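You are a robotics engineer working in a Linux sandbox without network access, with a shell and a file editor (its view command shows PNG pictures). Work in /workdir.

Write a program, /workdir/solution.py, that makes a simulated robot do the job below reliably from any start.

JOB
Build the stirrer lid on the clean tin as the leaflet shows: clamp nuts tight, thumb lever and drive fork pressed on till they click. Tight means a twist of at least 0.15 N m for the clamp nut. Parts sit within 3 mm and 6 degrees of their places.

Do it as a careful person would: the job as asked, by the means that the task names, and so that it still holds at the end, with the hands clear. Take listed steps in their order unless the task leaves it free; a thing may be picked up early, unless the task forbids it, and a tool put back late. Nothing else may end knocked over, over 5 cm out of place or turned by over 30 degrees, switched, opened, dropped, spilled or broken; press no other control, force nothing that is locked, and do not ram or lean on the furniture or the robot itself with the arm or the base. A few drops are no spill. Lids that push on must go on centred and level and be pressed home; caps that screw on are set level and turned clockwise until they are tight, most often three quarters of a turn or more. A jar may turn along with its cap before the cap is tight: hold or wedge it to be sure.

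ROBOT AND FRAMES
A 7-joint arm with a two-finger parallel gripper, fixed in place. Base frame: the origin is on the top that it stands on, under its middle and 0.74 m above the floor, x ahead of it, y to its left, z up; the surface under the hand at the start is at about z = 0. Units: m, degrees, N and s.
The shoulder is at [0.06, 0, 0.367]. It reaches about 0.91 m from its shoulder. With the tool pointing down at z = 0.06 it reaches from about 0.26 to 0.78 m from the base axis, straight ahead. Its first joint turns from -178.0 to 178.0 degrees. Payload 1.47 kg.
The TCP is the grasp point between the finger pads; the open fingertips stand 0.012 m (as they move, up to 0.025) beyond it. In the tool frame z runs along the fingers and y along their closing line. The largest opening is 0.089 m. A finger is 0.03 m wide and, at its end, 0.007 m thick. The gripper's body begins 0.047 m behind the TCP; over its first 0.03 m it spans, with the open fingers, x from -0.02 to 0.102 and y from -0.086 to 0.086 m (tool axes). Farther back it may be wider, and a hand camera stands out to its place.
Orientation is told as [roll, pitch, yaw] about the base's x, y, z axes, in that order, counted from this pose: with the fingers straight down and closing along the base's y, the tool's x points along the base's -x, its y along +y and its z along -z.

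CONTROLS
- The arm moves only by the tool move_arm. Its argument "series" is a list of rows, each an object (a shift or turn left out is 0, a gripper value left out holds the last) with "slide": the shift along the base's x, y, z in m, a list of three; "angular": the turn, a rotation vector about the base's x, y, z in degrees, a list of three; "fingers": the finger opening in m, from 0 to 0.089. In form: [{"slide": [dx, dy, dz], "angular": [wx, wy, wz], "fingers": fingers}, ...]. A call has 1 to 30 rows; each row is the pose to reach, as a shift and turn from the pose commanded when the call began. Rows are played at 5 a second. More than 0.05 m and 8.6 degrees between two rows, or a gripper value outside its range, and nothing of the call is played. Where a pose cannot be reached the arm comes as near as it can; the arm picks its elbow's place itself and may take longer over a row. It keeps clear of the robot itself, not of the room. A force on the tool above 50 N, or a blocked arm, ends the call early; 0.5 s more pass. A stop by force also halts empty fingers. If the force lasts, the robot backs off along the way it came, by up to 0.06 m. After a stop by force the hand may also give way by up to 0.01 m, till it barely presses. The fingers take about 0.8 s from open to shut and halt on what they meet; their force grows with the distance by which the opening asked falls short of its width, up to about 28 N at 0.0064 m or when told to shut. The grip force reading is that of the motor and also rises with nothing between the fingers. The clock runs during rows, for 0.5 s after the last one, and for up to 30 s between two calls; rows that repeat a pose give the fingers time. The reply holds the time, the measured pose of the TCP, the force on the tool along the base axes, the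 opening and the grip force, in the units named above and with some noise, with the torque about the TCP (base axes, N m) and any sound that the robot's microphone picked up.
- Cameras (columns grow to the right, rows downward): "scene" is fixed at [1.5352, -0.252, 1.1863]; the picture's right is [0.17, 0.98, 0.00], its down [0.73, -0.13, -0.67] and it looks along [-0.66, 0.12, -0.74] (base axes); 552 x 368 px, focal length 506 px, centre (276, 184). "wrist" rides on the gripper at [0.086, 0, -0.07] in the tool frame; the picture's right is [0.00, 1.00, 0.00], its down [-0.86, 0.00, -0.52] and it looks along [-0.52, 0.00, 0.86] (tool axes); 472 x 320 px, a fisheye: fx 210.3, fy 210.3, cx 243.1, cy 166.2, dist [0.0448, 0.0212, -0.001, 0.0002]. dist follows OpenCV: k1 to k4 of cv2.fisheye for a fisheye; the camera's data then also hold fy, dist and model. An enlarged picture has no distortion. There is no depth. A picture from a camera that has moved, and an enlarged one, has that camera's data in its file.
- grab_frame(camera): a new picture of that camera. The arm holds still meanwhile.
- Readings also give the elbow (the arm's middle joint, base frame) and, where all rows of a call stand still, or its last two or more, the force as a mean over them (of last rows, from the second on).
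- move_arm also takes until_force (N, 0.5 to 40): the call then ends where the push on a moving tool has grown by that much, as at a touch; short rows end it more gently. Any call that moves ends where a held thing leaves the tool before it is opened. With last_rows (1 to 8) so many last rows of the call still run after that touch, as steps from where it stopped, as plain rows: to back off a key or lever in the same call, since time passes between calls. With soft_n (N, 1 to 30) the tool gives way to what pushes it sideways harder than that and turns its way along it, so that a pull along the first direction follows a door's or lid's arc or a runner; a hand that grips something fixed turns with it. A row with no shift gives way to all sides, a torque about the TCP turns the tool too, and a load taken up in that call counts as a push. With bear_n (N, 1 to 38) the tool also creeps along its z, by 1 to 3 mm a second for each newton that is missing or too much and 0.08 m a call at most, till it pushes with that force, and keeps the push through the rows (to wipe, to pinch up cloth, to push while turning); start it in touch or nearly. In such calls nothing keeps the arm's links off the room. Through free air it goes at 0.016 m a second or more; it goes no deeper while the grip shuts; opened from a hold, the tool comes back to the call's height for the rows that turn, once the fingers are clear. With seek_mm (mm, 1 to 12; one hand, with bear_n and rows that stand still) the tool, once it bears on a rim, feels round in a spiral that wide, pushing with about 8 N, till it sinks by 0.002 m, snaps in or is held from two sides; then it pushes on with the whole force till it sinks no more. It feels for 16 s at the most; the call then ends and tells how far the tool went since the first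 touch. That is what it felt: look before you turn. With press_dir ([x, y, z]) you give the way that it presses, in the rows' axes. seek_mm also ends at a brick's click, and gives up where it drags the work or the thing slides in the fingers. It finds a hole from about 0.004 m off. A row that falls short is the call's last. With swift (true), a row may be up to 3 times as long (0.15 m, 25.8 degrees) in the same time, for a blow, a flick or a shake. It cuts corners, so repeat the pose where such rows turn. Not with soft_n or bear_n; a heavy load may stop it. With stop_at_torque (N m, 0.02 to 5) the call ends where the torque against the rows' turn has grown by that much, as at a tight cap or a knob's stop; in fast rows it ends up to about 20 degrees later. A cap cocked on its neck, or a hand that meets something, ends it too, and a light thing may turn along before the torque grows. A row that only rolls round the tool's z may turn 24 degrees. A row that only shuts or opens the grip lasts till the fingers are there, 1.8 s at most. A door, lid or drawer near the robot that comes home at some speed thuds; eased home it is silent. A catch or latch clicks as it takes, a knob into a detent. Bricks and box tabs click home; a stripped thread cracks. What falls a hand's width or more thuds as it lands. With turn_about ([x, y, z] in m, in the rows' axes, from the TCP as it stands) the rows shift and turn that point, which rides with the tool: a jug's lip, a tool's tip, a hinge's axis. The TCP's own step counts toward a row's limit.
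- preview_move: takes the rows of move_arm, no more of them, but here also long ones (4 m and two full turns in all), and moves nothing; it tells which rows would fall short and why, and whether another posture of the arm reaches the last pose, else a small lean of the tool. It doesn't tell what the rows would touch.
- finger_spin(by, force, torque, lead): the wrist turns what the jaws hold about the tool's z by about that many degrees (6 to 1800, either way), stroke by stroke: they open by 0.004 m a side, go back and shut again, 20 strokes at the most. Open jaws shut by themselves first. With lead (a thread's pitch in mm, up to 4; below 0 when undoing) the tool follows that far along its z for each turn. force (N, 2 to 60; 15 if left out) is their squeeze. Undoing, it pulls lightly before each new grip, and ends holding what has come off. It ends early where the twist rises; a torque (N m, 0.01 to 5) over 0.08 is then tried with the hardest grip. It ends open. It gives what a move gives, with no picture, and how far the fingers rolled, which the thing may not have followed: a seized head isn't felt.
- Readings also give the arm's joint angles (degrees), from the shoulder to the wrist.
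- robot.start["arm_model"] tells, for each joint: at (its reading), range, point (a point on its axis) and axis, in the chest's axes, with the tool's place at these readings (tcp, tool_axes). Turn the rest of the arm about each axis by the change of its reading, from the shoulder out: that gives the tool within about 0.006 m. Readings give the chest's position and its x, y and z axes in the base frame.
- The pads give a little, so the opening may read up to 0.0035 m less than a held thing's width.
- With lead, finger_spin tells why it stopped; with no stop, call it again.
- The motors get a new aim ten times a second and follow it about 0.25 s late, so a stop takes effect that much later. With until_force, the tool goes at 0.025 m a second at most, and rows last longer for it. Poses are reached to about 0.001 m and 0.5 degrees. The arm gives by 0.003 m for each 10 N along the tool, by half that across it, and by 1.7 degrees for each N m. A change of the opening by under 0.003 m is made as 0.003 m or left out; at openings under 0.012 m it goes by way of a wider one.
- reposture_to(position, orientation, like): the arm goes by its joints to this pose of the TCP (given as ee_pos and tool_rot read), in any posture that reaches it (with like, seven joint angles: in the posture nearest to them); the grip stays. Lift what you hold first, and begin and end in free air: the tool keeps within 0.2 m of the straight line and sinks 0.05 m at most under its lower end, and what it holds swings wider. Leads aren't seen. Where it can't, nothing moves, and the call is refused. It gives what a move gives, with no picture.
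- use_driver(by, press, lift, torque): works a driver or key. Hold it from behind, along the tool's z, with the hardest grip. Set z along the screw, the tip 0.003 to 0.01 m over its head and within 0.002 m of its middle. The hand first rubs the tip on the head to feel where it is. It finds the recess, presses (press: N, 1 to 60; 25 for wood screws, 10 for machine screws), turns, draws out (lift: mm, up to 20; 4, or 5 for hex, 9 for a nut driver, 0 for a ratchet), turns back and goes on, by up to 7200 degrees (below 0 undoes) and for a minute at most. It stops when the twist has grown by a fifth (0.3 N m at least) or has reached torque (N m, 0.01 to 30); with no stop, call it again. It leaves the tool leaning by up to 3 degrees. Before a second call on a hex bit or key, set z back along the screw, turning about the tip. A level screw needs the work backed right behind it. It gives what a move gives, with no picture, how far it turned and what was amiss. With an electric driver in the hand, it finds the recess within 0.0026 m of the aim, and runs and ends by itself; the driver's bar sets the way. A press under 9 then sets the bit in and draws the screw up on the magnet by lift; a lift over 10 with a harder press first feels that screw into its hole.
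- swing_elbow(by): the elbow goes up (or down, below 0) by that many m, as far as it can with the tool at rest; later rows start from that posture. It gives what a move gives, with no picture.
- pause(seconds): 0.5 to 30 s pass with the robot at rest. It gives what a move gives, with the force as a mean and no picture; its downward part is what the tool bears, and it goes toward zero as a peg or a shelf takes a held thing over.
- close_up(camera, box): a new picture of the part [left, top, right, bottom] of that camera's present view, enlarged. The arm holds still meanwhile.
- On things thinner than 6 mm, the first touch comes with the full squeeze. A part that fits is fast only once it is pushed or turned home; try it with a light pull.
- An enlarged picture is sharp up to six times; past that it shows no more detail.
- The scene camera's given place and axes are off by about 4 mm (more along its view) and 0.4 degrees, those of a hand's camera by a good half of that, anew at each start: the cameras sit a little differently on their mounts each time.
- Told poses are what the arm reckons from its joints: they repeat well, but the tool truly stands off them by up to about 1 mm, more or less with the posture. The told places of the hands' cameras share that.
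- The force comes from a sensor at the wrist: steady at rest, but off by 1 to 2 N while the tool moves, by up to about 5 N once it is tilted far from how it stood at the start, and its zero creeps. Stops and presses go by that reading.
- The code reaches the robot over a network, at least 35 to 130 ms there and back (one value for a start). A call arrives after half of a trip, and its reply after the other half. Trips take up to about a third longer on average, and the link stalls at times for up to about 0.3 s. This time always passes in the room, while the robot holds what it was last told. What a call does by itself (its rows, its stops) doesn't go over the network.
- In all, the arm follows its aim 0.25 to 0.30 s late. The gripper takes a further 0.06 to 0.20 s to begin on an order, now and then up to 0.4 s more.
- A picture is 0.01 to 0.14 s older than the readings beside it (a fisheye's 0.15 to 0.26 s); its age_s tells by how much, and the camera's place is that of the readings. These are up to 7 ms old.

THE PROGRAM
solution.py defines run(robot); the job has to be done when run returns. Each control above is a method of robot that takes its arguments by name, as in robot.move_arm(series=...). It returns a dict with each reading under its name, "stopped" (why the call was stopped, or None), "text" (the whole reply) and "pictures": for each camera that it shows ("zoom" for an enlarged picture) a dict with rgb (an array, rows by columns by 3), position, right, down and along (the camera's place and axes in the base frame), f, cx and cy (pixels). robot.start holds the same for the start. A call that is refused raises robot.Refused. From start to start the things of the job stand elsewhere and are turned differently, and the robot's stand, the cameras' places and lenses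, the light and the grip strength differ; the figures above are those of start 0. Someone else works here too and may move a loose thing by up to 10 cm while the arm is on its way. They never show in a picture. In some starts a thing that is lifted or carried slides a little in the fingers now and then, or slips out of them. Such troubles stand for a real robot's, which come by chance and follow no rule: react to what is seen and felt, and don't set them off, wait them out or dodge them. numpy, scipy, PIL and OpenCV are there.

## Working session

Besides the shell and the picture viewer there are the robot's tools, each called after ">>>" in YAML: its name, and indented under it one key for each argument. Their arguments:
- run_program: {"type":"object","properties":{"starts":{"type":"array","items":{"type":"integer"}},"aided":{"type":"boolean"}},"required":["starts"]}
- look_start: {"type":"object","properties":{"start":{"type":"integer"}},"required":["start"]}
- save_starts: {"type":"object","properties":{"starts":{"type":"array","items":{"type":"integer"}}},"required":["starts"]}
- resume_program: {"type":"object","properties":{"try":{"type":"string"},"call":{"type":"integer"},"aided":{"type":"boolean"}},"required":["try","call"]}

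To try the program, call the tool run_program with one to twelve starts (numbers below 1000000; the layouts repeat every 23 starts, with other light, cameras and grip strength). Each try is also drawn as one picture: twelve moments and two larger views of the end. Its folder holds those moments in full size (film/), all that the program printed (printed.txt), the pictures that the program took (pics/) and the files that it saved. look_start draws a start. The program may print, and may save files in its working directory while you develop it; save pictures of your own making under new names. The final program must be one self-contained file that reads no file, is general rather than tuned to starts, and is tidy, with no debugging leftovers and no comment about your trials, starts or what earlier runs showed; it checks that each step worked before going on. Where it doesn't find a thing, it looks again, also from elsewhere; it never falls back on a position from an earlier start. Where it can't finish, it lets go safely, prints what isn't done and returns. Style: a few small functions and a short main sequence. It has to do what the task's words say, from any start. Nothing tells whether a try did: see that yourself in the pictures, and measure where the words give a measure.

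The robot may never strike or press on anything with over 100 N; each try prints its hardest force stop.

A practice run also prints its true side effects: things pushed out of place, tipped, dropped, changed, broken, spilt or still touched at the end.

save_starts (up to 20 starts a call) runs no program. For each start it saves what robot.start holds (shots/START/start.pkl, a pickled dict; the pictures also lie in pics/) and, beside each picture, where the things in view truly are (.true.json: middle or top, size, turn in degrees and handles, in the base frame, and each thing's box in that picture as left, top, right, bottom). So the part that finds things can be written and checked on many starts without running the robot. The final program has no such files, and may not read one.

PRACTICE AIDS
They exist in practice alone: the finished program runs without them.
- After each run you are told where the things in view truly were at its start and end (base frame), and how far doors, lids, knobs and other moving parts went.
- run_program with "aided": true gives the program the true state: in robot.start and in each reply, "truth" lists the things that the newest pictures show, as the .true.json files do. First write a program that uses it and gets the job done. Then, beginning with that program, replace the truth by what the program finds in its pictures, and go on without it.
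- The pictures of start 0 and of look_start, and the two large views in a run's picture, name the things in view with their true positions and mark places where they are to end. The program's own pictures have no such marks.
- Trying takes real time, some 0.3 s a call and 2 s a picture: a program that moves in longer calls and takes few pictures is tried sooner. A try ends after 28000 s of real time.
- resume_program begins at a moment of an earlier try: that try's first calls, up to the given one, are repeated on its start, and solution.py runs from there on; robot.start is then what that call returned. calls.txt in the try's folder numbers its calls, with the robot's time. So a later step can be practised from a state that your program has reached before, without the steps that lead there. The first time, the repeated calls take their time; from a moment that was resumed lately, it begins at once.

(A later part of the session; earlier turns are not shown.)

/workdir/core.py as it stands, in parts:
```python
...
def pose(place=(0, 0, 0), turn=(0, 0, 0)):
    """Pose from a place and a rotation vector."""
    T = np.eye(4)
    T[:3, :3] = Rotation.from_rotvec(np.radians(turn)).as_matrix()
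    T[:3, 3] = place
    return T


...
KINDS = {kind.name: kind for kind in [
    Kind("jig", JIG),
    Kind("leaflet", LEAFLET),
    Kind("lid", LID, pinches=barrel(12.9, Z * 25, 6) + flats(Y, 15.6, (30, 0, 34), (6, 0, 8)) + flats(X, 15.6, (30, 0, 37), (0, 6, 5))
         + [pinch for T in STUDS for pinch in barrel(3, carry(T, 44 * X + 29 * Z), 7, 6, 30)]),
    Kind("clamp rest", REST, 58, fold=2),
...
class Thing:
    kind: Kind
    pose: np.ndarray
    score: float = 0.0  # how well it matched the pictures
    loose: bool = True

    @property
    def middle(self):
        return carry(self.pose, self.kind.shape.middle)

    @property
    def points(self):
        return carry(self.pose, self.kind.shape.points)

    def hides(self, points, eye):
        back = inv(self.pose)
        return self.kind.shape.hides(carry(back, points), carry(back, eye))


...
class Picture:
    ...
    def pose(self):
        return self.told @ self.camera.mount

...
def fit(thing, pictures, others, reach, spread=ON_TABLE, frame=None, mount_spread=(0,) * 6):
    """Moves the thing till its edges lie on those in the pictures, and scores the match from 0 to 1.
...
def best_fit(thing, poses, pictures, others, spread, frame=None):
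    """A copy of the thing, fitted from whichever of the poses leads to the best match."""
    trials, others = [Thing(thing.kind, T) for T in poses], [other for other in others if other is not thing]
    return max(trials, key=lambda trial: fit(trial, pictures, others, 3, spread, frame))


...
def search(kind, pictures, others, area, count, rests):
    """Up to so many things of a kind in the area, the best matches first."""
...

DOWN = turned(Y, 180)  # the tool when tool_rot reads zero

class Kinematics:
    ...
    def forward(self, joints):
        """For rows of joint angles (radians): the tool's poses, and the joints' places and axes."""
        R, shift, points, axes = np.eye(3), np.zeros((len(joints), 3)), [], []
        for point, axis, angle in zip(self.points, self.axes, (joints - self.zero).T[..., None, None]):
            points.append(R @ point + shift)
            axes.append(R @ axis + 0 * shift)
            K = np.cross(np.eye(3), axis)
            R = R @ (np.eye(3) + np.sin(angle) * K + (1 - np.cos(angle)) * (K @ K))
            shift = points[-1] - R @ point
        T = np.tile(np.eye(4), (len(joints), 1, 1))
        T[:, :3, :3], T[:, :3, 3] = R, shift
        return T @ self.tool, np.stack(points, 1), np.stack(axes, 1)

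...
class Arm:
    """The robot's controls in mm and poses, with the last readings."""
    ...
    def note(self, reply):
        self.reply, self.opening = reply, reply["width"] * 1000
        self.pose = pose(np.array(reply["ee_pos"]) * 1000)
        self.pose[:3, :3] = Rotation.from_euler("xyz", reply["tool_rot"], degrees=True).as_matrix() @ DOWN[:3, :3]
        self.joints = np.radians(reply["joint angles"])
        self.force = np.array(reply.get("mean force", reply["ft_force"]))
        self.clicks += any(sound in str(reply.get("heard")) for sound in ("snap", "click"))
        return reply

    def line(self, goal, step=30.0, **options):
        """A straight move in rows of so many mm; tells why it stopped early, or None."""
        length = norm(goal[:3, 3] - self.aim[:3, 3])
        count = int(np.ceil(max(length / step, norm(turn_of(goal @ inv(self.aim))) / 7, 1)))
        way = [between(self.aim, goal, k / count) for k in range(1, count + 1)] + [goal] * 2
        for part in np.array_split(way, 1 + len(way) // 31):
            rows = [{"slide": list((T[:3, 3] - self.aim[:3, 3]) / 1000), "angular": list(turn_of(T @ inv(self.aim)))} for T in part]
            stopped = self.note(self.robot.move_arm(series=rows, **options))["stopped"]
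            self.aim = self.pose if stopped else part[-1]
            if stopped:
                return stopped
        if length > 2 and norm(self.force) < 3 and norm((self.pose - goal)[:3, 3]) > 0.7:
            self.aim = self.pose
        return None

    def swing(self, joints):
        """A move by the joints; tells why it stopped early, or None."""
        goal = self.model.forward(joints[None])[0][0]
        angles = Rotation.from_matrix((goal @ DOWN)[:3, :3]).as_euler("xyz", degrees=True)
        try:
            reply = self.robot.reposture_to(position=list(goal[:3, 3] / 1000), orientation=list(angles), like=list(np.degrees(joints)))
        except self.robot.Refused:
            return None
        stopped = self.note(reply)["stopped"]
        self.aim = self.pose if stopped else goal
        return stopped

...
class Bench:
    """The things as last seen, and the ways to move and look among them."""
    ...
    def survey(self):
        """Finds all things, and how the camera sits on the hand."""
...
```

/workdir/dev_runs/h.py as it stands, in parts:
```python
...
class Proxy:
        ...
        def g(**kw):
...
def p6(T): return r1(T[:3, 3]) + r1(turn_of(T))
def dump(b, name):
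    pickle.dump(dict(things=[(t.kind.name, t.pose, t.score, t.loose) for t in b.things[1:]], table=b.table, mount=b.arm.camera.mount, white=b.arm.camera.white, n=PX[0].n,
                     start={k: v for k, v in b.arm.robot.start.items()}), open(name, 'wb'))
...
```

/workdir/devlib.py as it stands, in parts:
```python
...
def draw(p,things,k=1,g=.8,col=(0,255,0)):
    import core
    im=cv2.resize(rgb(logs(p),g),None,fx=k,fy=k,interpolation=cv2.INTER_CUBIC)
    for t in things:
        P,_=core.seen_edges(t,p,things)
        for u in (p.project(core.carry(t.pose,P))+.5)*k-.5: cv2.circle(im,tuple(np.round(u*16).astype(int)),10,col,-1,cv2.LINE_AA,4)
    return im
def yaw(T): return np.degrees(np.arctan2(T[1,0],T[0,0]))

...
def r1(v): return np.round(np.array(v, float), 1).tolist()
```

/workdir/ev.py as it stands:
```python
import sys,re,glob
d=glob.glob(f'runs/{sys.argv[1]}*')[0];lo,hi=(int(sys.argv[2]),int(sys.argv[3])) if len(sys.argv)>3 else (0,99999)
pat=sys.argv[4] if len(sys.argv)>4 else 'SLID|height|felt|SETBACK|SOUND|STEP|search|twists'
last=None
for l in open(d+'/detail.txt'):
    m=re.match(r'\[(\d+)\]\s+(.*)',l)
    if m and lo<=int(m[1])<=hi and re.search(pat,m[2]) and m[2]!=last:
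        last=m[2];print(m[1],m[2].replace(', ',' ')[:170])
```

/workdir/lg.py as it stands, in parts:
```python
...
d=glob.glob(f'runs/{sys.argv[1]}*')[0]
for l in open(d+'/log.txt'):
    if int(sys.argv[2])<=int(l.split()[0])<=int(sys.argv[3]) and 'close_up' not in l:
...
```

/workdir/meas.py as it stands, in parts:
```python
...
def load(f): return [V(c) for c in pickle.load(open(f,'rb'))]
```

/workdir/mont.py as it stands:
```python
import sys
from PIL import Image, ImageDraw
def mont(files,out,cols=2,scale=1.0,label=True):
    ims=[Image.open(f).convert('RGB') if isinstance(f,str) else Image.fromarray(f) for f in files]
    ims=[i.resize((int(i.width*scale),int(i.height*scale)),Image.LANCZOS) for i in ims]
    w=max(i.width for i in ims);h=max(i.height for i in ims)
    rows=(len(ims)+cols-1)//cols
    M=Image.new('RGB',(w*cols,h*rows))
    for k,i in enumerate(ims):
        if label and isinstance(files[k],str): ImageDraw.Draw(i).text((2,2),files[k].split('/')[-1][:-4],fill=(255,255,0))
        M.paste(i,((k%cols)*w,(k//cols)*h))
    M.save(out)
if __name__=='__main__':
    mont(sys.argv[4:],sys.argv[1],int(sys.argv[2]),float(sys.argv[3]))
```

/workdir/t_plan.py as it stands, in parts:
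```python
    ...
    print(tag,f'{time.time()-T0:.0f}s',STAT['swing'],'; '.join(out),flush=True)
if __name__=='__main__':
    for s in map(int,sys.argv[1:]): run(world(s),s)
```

View /workdir/tmp/a.png

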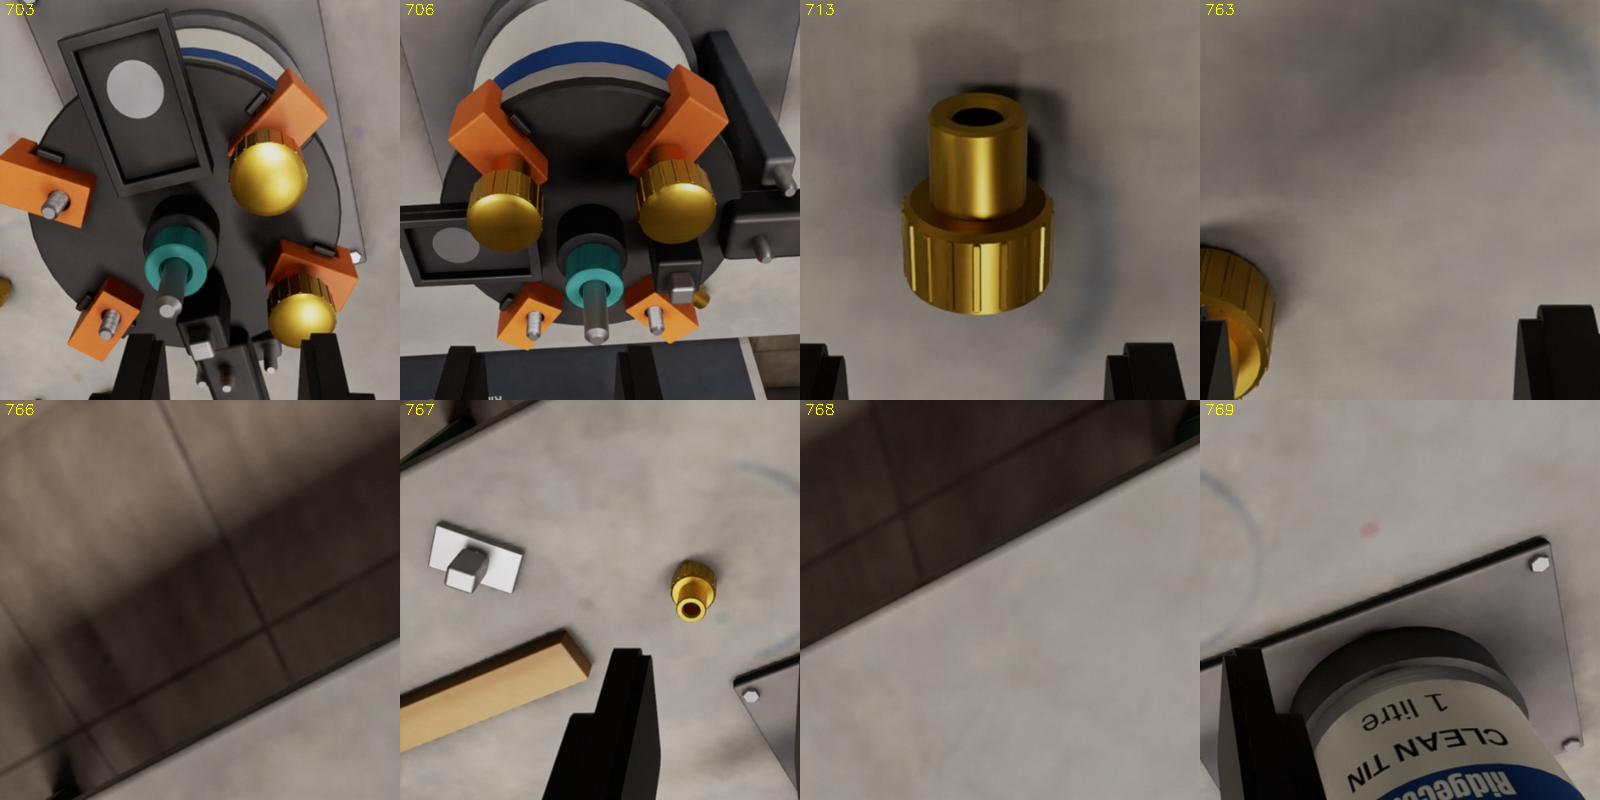

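```bash
cd /workdir && for s in 0 2 3 4 5 6; do grep -h '\] mount' runs/023_start$s/detail.txt; done; python3 ev.py 023_start5 0 70 'fit jig|search jig'; python3 ev.py 023_start5 70 1700 'INSPECT|^lid|SETB' | cut -c1-90 | head -120
```

```text
[69] mount [1.0, 0.3, -1.6, 0.4, -0.1, 0.1]
[69] mount [-1.0, -1.8, 0.7, 0.0, -0.3, 0.0]
[69] mount [-1.3, 0.6, -2.1, -0.1, -0.0, -0.4]
[69] mount [-0.3, 2.4, 0.8, 0.1, -0.1, 0.1]
[69] mount [-0.1, 0.1, -0.4, 0.0, -0.2, 0.0]
[69] mount [2.8, 1.3, -2.1, 0.4, -0.1, 0.2]
32 search jig [(0.32 [557.8 -67.0 73.5])]
32 fit jig n5 s0.44 d[-0.3 1.3 -0.0] r[0.1 -0.0 -0.6] at[557.5 -65.7 73.4]
69 fit jig n11 s0.39 d[1.0 1.1 0.7] r[-0.1 -0.3 -0.0] at[558.5 -64.6 74.2]
69 fit jig n11 s0.42 d[0.4 0.1 -0.1] r[0.0 -0.1 -0.0] at[558.8 -64.5 74.1]
116 INSPECT paddle [1.1 0.1 -1.4] [0.1 -0.3 -0.5] 0.54
170 INSPECT lid [-1.9 -1.5 -0.6] [-0.0 0.0 0.3] 0.46
208 lid [2.3 1.5 0.2 0.0 0.0 -0.5] 0.48
208 INSPECT seal [-2.0 0.9 29.9] [1.3 2.2 0.1] 0.65
260 lid [0.8 0.2 0.1 0.0 0.0 0.1] 0.56
260 INSPECT seal [-0.4 0.5 -1.2] [0.7 2.0 0.1] 0.65
304 lid [-2.3 0.6 -0.1 -0.0 0.0 -0.3] 0.47
304 INSPECT clamp [0.3 0.5 0.4] [0.4 -1.2 1.2] 0.56
349 lid [-0.9 -0.3 0.0 0.0 -0.0 0.1] 0.56
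349 INSPECT clamp [-0.3 -0.2 4.9] [-1.2 -1.1 1.6] 0.57
355 lid [0.3 0.3 -0.0 -0.0 0.0 -0.0] 0.54
355 INSPECT clamp [-0.1 0.2 5.3] [-1.3 -0.4 2.7] 0.51
363 lid [-0.5 -0.1 -0.1 -0.0 -0.0 0.0] 0.54
363 INSPECT clamp [-0.7 0.6 3.4] [-0.9 -0.1 2.2] 0.58
363 SETBACK the clamp does not sit right
406 lid [1.9 1.0 0.0 0.0 -0.0 -0.4] 0.44
406 INSPECT clamp [-0.6 -1.6 0.1] [-1.3 0.6 0.3] 0.7
470 lid [0.0 -0.1 0.0 -0.0 0.0 0.2] 0.51
470 INSPECT clamp [0.5 0.1 1.0] [-0.5 0.4 -0.4] 0.66
514 lid [1.7 1.4 0.1 0.0 0.0 -0.8] 0.44
514 INSPECT clamp [0.8 -0.4 0.8] [1.1 -0.0 -0.1] 0.66
521 SETBACK the nut has shifted
595 lid [0.3 -0.3 -0.0 0.0 0.0 -0.2] 0.54
595 INSPECT nut [0.9 0.6 5.0] [0.6 -0.8 0.0] 0.52
642 lid [0.9 -0.3 0.1 0.0 0.0 -0.9] 0.43
642 INSPECT nut [0.4 1.4 0.9] [-1.3 -1.2 0.6] 0.46
708 lid [-1.4 1.6 0.0 -0.0 0.0 -0.4] 0.49
708 INSPECT nut [-0.8 0.4 10.9] [-0.3 0.2 -0.0] 0.5
714 lid [-1.4 -0.2 0.2 0.0 0.0 -0.5] 0.52
714 INSPECT nut [-0.4 1.2 11.0] [-0.3 0.4 -0.2] 0.5
720 lid [-0.2 0.6 -0.0 -0.0 -0.0 -0.4] 0.51
720 INSPECT nut [-0.0 -0.3 7.2] [0.1 1.1 -0.1] 0.43
765 lid [1.9 -0.3 0.1 0.0 0.0 -0.0] 0.43
765 INSPECT nut [0.8 0.7 1.2] [0.4 -0.2 0.0] 0.49
831 lid [-0.8 -1.2 0.3 -0.0 0.0 0.6] 0.55
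831 INSPECT nut [-0.0 0.4 7.8] [0.9 -0.4 0.0] 0.46
877 lid [1.4 0.8 0.0 -0.0 0.0 -0.4] 0.43
877 INSPECT nut [0.1 -0.0 3.9] [-1.8 -1.4 0.0] 0.46
877 SETBACK the nut stands too high
883 lid [1.6 -0.1 0.1 -0.0 0.0 -0.1] 0.52
883 INSPECT nut [0.6 0.5 1.1] [0.3 -2.4 -0.1] 0.49
902 lid [-1.3 -1.0 0.2 0.0 0.0 -0.1] 0.39
902 INSPECT nut [1.3 0.2 3.9] [2.3 -1.3 0.0] 0.3
908 lid [-0.1 0.3 -0.1 0.0 -0.0 -0.1] 0.42
908 INSPECT nut [-0.1 1.9 0.4] [0.5 -3.0 0.1] 0.47
913 SETBACK the nut is not where it was
955 SETBACK the nut has shifted
1042 lid [-1.2 -1.2 -0.0 -0.0 -0.0 0.7] 0.48
1042 INSPECT nut [0.5 0.0 10.8] [-1.6 -0.7 0.3] 0.49
1048 lid [1.1 0.8 -0.0 -0.0 -0.0 1.1] 0.52
1048 INSPECT nut [-0.1 -0.3 9.9] [-1.0 -1.8 0.4] 0.51
1054 lid [0.3 0.5 -0.1 -0.0 -0.0 0.6] 0.53
1054 INSPECT nut [-0.5 -0.5 9.4] [-1.2 -2.1 0.5] 0.51
1054 SETBACK the nut does not sit right
1095 lid [1.0 0.3 0.0 -0.0 0.0 -0.2] 0.53
1095 INSPECT nut [-0.6 -0.3 8.5] [-1.1 -1.5 0.4] 0.5
1140 lid [1.8 -0.9 0.1 0.0 0.0 -1.0] 0.44
1140 INSPECT nut [0.6 0.2 4.1] [2.5 -0.0 -0.1] 0.48
1140 SETBACK the nut stands too high
1146 lid [1.4 -0.2 0.1 0.0 0.0 -0.5] 0.53
1146 INSPECT nut [0.5 -0.5 -0.5] [-1.1 -0.6 -0.0] 0.54
1163 lid [-0.3 -0.1 -0.0 -0.0 -0.0 0.1] 0.39
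1163 INSPECT nut [-0.7 0.2 10.7] [2.9 -0.8 -0.0] 0.32
1169 lid [-2.0 1.5 -0.2 0.0 -0.0 -0.2] 0.45
1169 INSPECT nut [-0.4 0.4 0.2] [-0.7 -0.5 -0.0] 0.46
1213 lid [1.0 -1.5 0.0 0.0 0.0 0.2] 0.36
1213 INSPECT slide [-4.8 -2.7 -0.6] [2.2 1.8 -1.1] 0.44
1219 lid [-1.0 -1.4 -0.0 0.0 -0.0 0.2] 0.4
1219 INSPECT slide [-3.4 -3.2 1.3] [-0.7 1.8 -0.3] 0.55
1225 lid [-1.4 -1.3 0.1 0.0 0.0 -0.7] 0.43
1225 INSPECT slide [-1.1 -2.2 4.5] [0.6 -0.5 0.2] 0.63
1225 SETBACK the slide does not sit right
1267 lid [1.3 -1.0 -0.0 0.0 0.0 -0.1] 0.41
1267 INSPECT slide [0.5 0.6 3.4] [0.2 0.3 1.2] 0.62
1273 lid [1.4 1.2 0.0 0.0 0.0 0.0] 0.41
1273 INSPECT slide [1.0 -0.3 2.4] [0.7 2.1 1.3] 0.59
1273 SETBACK the slide stands too high
1277 SETBACK the slide has shifted
1313 SETBACK the slide does not go in
1370 lid [-1.2 -1.6 -0.1 -0.0 -0.0 0.2] 0.48
1370 INSPECT slide [-0.6 -0.4 3.3] [-1.5 1.5 0.4] 0.52
1376 lid [0.7 -0.7 -0.1 -0.0 -0.0 -0.5] 0.5
1376 INSPECT slide [-0.9 0.3 -1.1] [0.8 1.2 -0.1] 0.53
1419 lid [1.3 1.3 0.1 0.0 0.0 0.3] 0.39
1419 INSPECT spring [4.2 -1.4 -0.3] [-1.8 -1.7 1.6] 0.59
1425 lid [0.8 1.7 0.1 -0.0 -0.0 0.1] 0.46
1425 INSPECT spring [5.1 -0.4 -1.8] [-2.0 -3.9 1.7] 0.54
1431 lid [-0.2 0.3 -0.0 0.0 -0.0 0.3] 0.47
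1431 INSPECT spring [5.3 0.2 -2.9] [-2.6 -4.5 1.8] 0.55
1431 SETBACK the spring does not sit right
1471 lid [-0.1 -0.3 -0.2 0.0 -0.0 -0.4] 0.51
1471 INSPECT spring [-0.1 0.0 -0.4] [2.0 0.0 0.0] 0.6
1507 SETBACK the lever does not go in
1565 lid [-0.2 -0.5 -0.0 -0.0 -0.0 0.1] 0.33
1565 INSPECT lever [-0.3 -1.2 4.4] [-0.5 -1.7 2.2] 0.47
1582 lid [-1.1 0.9 -0.0 0.0 -0.0 0.1] 0.38
1582 INSPECT lever [-0.1 0.1 0.2] [-0.1 0.3 0.3] 0.44
1660 lid [0.2 -0.7 -0.0 -0.0 0.0 -0.0] 0.45
1660 INSPECT fork [-0.3 -0.2 -0.3] [-0.1 -0.2 0.3] 0.49
1678 lid [-1.8 -1.1 -0.1 -0.0 -0.0 -0.1] 0.43
1678 INSPECT fork [0.0 -0.3 -1.4] [0.4 -0.2 0.9] 0.46
```

```bash
cd /workdir && cat runs/023_start5/pics/006_zoom.json | head -c 700; echo; ls runs/023_start5/pics | grep png | sort -n | head -45 | tr '\n' ' '; head -12 runs/023_start5/log.txt | cut -c1-120; cat > replay.py <<'E'
"""replays the survey of a run and stores its pictures"""
from devlib import *
import core as C,re,os
from core import *
from PIL import Image
class Fake:
    class Refused(Exception): pass
    def __init__(s,d):
        s.start=pickle.load(open(d+'/st0.pkl','rb'))['start'];s.L=iter(open(d+'/log.txt'));s.q=s.start['joint angles']
        s.P=iter(sorted(glob.glob(d+'/pics/*_zoom.png'),key=lambda f:int(os.path.basename(f).split('_')[0])))
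    def reply(s,k):
        l=next(s.L);assert l.split()[1]==k,(l,k);g=lambda a:np.array(eval(re.search(a+r'=(\[[^]]*\]|[\d.]+)',l)[1]))
        return {'ee_pos':g('ee_pos')/1000,'tool_rot':g('tool_rot'),'ft_force':g('ft_force'),'width':g('width')/1000,'joint angles':s.q,'stopped':None}
    def move_arm(s,**k): return s.reply('move_arm')
    def reposture_to(s,like,**k): s.q=like;return s.reply('reposture_to')
    def close_up(s,**k):
        next(s.L);f=next(s.P);j=json.load(open(f[:-3]+'json'));j['rgb']=np.array(Image.open(f))[...,:3];return {'pictures':{'zoom':j}}
if __name__=='__main__':
  for r in sys.argv[1:]:
    b=Bench(Fake('runs/'+r));PICS=[];ph=Arm.photo
    def photo(s,*a): PICS.append(p:=ph(s,*a));return p
    Arm.photo=photo;cal=Bench.calibrate
    def calibrate(s,jig,pictures):
        global PRE
        PRE=[(t.kind.name,t.pose.copy()) for t in s.things[1:]],s.arm.camera.mount.copy();cal(s,jig,pictures)
    Bench.calibrate=calibrate;b.survey();Arm.photo=ph;Bench.calibrate=cal
    for p in PICS:p.maps={};p.image=p.image.astype(np.float16)
    pickle.dump((PICS,PRE,[(t.kind.name,t.pose) for t in b.things[1:]]),open(f'tmp/cal_{r}.pkl','wb'));print(r,len(PICS),r1(b.arm.camera.mount[:3,3]),flush=True)
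E
./py replay.py 023_start5 023_start0 023_start2 > tmp/p0.txt 2>&1 & ./py replay.py 023_start3 023_start4 023_start6 2>&1 | tail; wait; tail tmp/p0.txt
```

```text
{"position": [0.3517, -0.4307, 0.623], "right": [-0.8279, -0.5608, -0.0033], "down": [-0.5463, 0.8052, 0.2304], "along": [-0.1266, 0.1925, -0.9731], "f": 651.3, "cx": 442.1, "cy": 620.1, "age_s": 0.218}
000_scene.png 000_wrist.png 006_zoom.png 007_zoom.png 008_zoom.png 009_zoom.png 013_zoom.png 014_zoom.png 015_zoom.png 016_zoom.png 020_zoom.png 021_zoom.png 022_zoom.png 023_zoom.png 026_zoom.png 027_zoom.png 028_zoom.png 030_zoom.png 033_zoom.png 034_zoom.png 035_zoom.png 036_zoom.png 041_zoom.png 042_zoom.png 043_zoom.png 044_zoom.png 048_zoom.png 049_zoom.png 050_zoom.png 051_zoom.png 055_zoom.png 056_zoom.png 057_zoom.png 058_zoom.png 061_zoom.png 062_zoom.png 063_zoom.png 064_zoom.png 068_zoom.png 069_zoom.png 070_zoom.png 071_zoom.png 074_zoom.png 075_zoom.png 077_zoom.png 1 move_arm {} rows=5 t=1.6 ee_pos=[430.7, -169.2, 449.8] tool_rot=[-0.2, -0.1, 0.2] ft_force=[-0.2, 0.0, -0.2] mean forc
2 reposture_to {} rows=0 t=5.3 ee_pos=[478.6, -190.5, 530.2] tool_rot=[0.2, 18.0, 155.6] ft_force=[-0.2, -0.1, 0.3] ft_t
3 reposture_to {} rows=0 t=7.7 ee_pos=[317.7, -380.4, 530.4] tool_rot=[-0.1, 17.8, 124.1] ft_force=[-0.4, 0.1, 0.2] ft_t
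4 move_arm {} rows=3 t=9.7 ee_pos=[317.5, -381.5, 530.4] tool_rot=[-0.1, 17.8, 124.1] ft_force=[-0.3, 0.1, 0.3] mean for
5 close_up {'camera': 'wrist'} rows=0 
6 close_up {'camera': 'wrist'} rows=0 
7 close_up {'camera': 'wrist'} rows=0 
8 close_up {'camera': 'wrist'} rows=0 
9 reposture_to {} rows=0 t=11.7 ee_pos=[466.7, -214.2, 529.8] tool_rot=[0.1, 17.7, 151.8] ft_force=[-0.2, 0.0, 0.3] ft_t
10 move_arm {} rows=3 t=12.9 ee_pos=[465.6, -215.8, 529.9] tool_rot=[0.0, 18.2, 151.8] ft_force=[-0.3, -0.1, 0.4] mean f
11 close_up {'camera': 'wrist'} rows=0 
12 close_up {'camera': 'wrist'} rows=0 
023_start3 11 [-1.3, 0.6, -2.1]
023_start4 11 [-0.3, 2.4, 0.8]
023_start6 11 [2.8, 1.3, -2.1]
023_start5 11 [-0.1, 0.1, -0.4]
023_start0 11 [1.0, 0.3, -1.6]
023_start2 11 [-1.0, -1.8, 0.7]
```

```bash
cd /workdir && cat > tmp/t.py <<'E'
from devlib import *
from core import *
def load(r):
    P,pre,post=pickle.load(open(f'tmp/cal_{r}.pkl','rb'))
    for p in P:p.image=p.image.astype(np.float32)
    return P,pre,post
if __name__=='__main__':
    P,pre,post=load('023_start5');jig=Thing(KINDS['jig'],post[0][1]);ims=[]
    for p in P[5:]:
        im=draw(p,[jig],1);c=np.zeros((1030,1030,3),np.uint8);c[:im.shape[0],:im.shape[1]]=im[:1030,:1030];ims.append(cv2.resize(c,(640,640),interpolation=cv2.INTER_AREA))
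    cv2.imwrite('tmp/a.png',np.vstack([np.hstack(ims[:3]),np.hstack(ims[3:])])[...,::-1])
    print(p6(pre[1]) if 0 else r1(pre[1][:3,3]),r1(pre[0][0][1][:3,3]),r1(jig.pose[:3,3]))
    for p in P:
        u=Thing(jig.kind,jig.pose.copy());s0=fit(Thing(jig.kind,jig.pose.copy()),[p],[],.6,(0,)*6)
        u=best_fit(u,[pose(3*w)@u.pose for w in (0*X,X,Y,-X,-Y)],[p],[],(20,20,1,.2,.2,20));print(round(s0,2),round(u.score,2),r1(u.pose[:3,3]),round(yaw(u.pose),1),r1(p.eye))
E
cp tmp/t.py tcal.py; ./py tcal.py
```

```text
[-0.6, 0.1, -0.0] [564.8, -72.9, 0.2] [566.6, -71.8, 0.9]
0.43 0.56 [565.8, -70.6, 0.6] 134.9 [351.8, -430.6, 623.5]
0.56 0.59 [566.4, -71.4, 0.5] 135.2 [518.6, -243.3, 623.6]
0.43 0.55 [568.5, -71.6, 1.3] 134.4 [580.5, 0.9, 623.6]
0.29 0.55 [569.3, -70.8, 0.9] 135.3 [518.9, 244.5, 623.1]
0.29 0.31 [566.4, -72.5, 0.9] 135.3 [350.8, 431.9, 623.0]
0.32 0.54 [570.3, -69.3, 0.5] 135.2 [478.5, 2.1, 319.3]
0.14 0.69 [569.4, -71.7, 0.6] 135.1 [565.7, -43.4, 340.4]
0.35 0.6 [568.8, -71.9, 1.4] 135.0 [669.2, 34.8, 286.6]
0.7 0.71 [566.5, -71.8, 0.8] 135.1 [574.3, -69.1, 340.9]
0.19 0.6 [566.2, -67.6, 1.1] 135.0 [479.2, -191.3, 286.6]
0.17 0.69 [566.5, -67.9, 0.9] 135.2 [538.5, -76.2, 340.3]
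```

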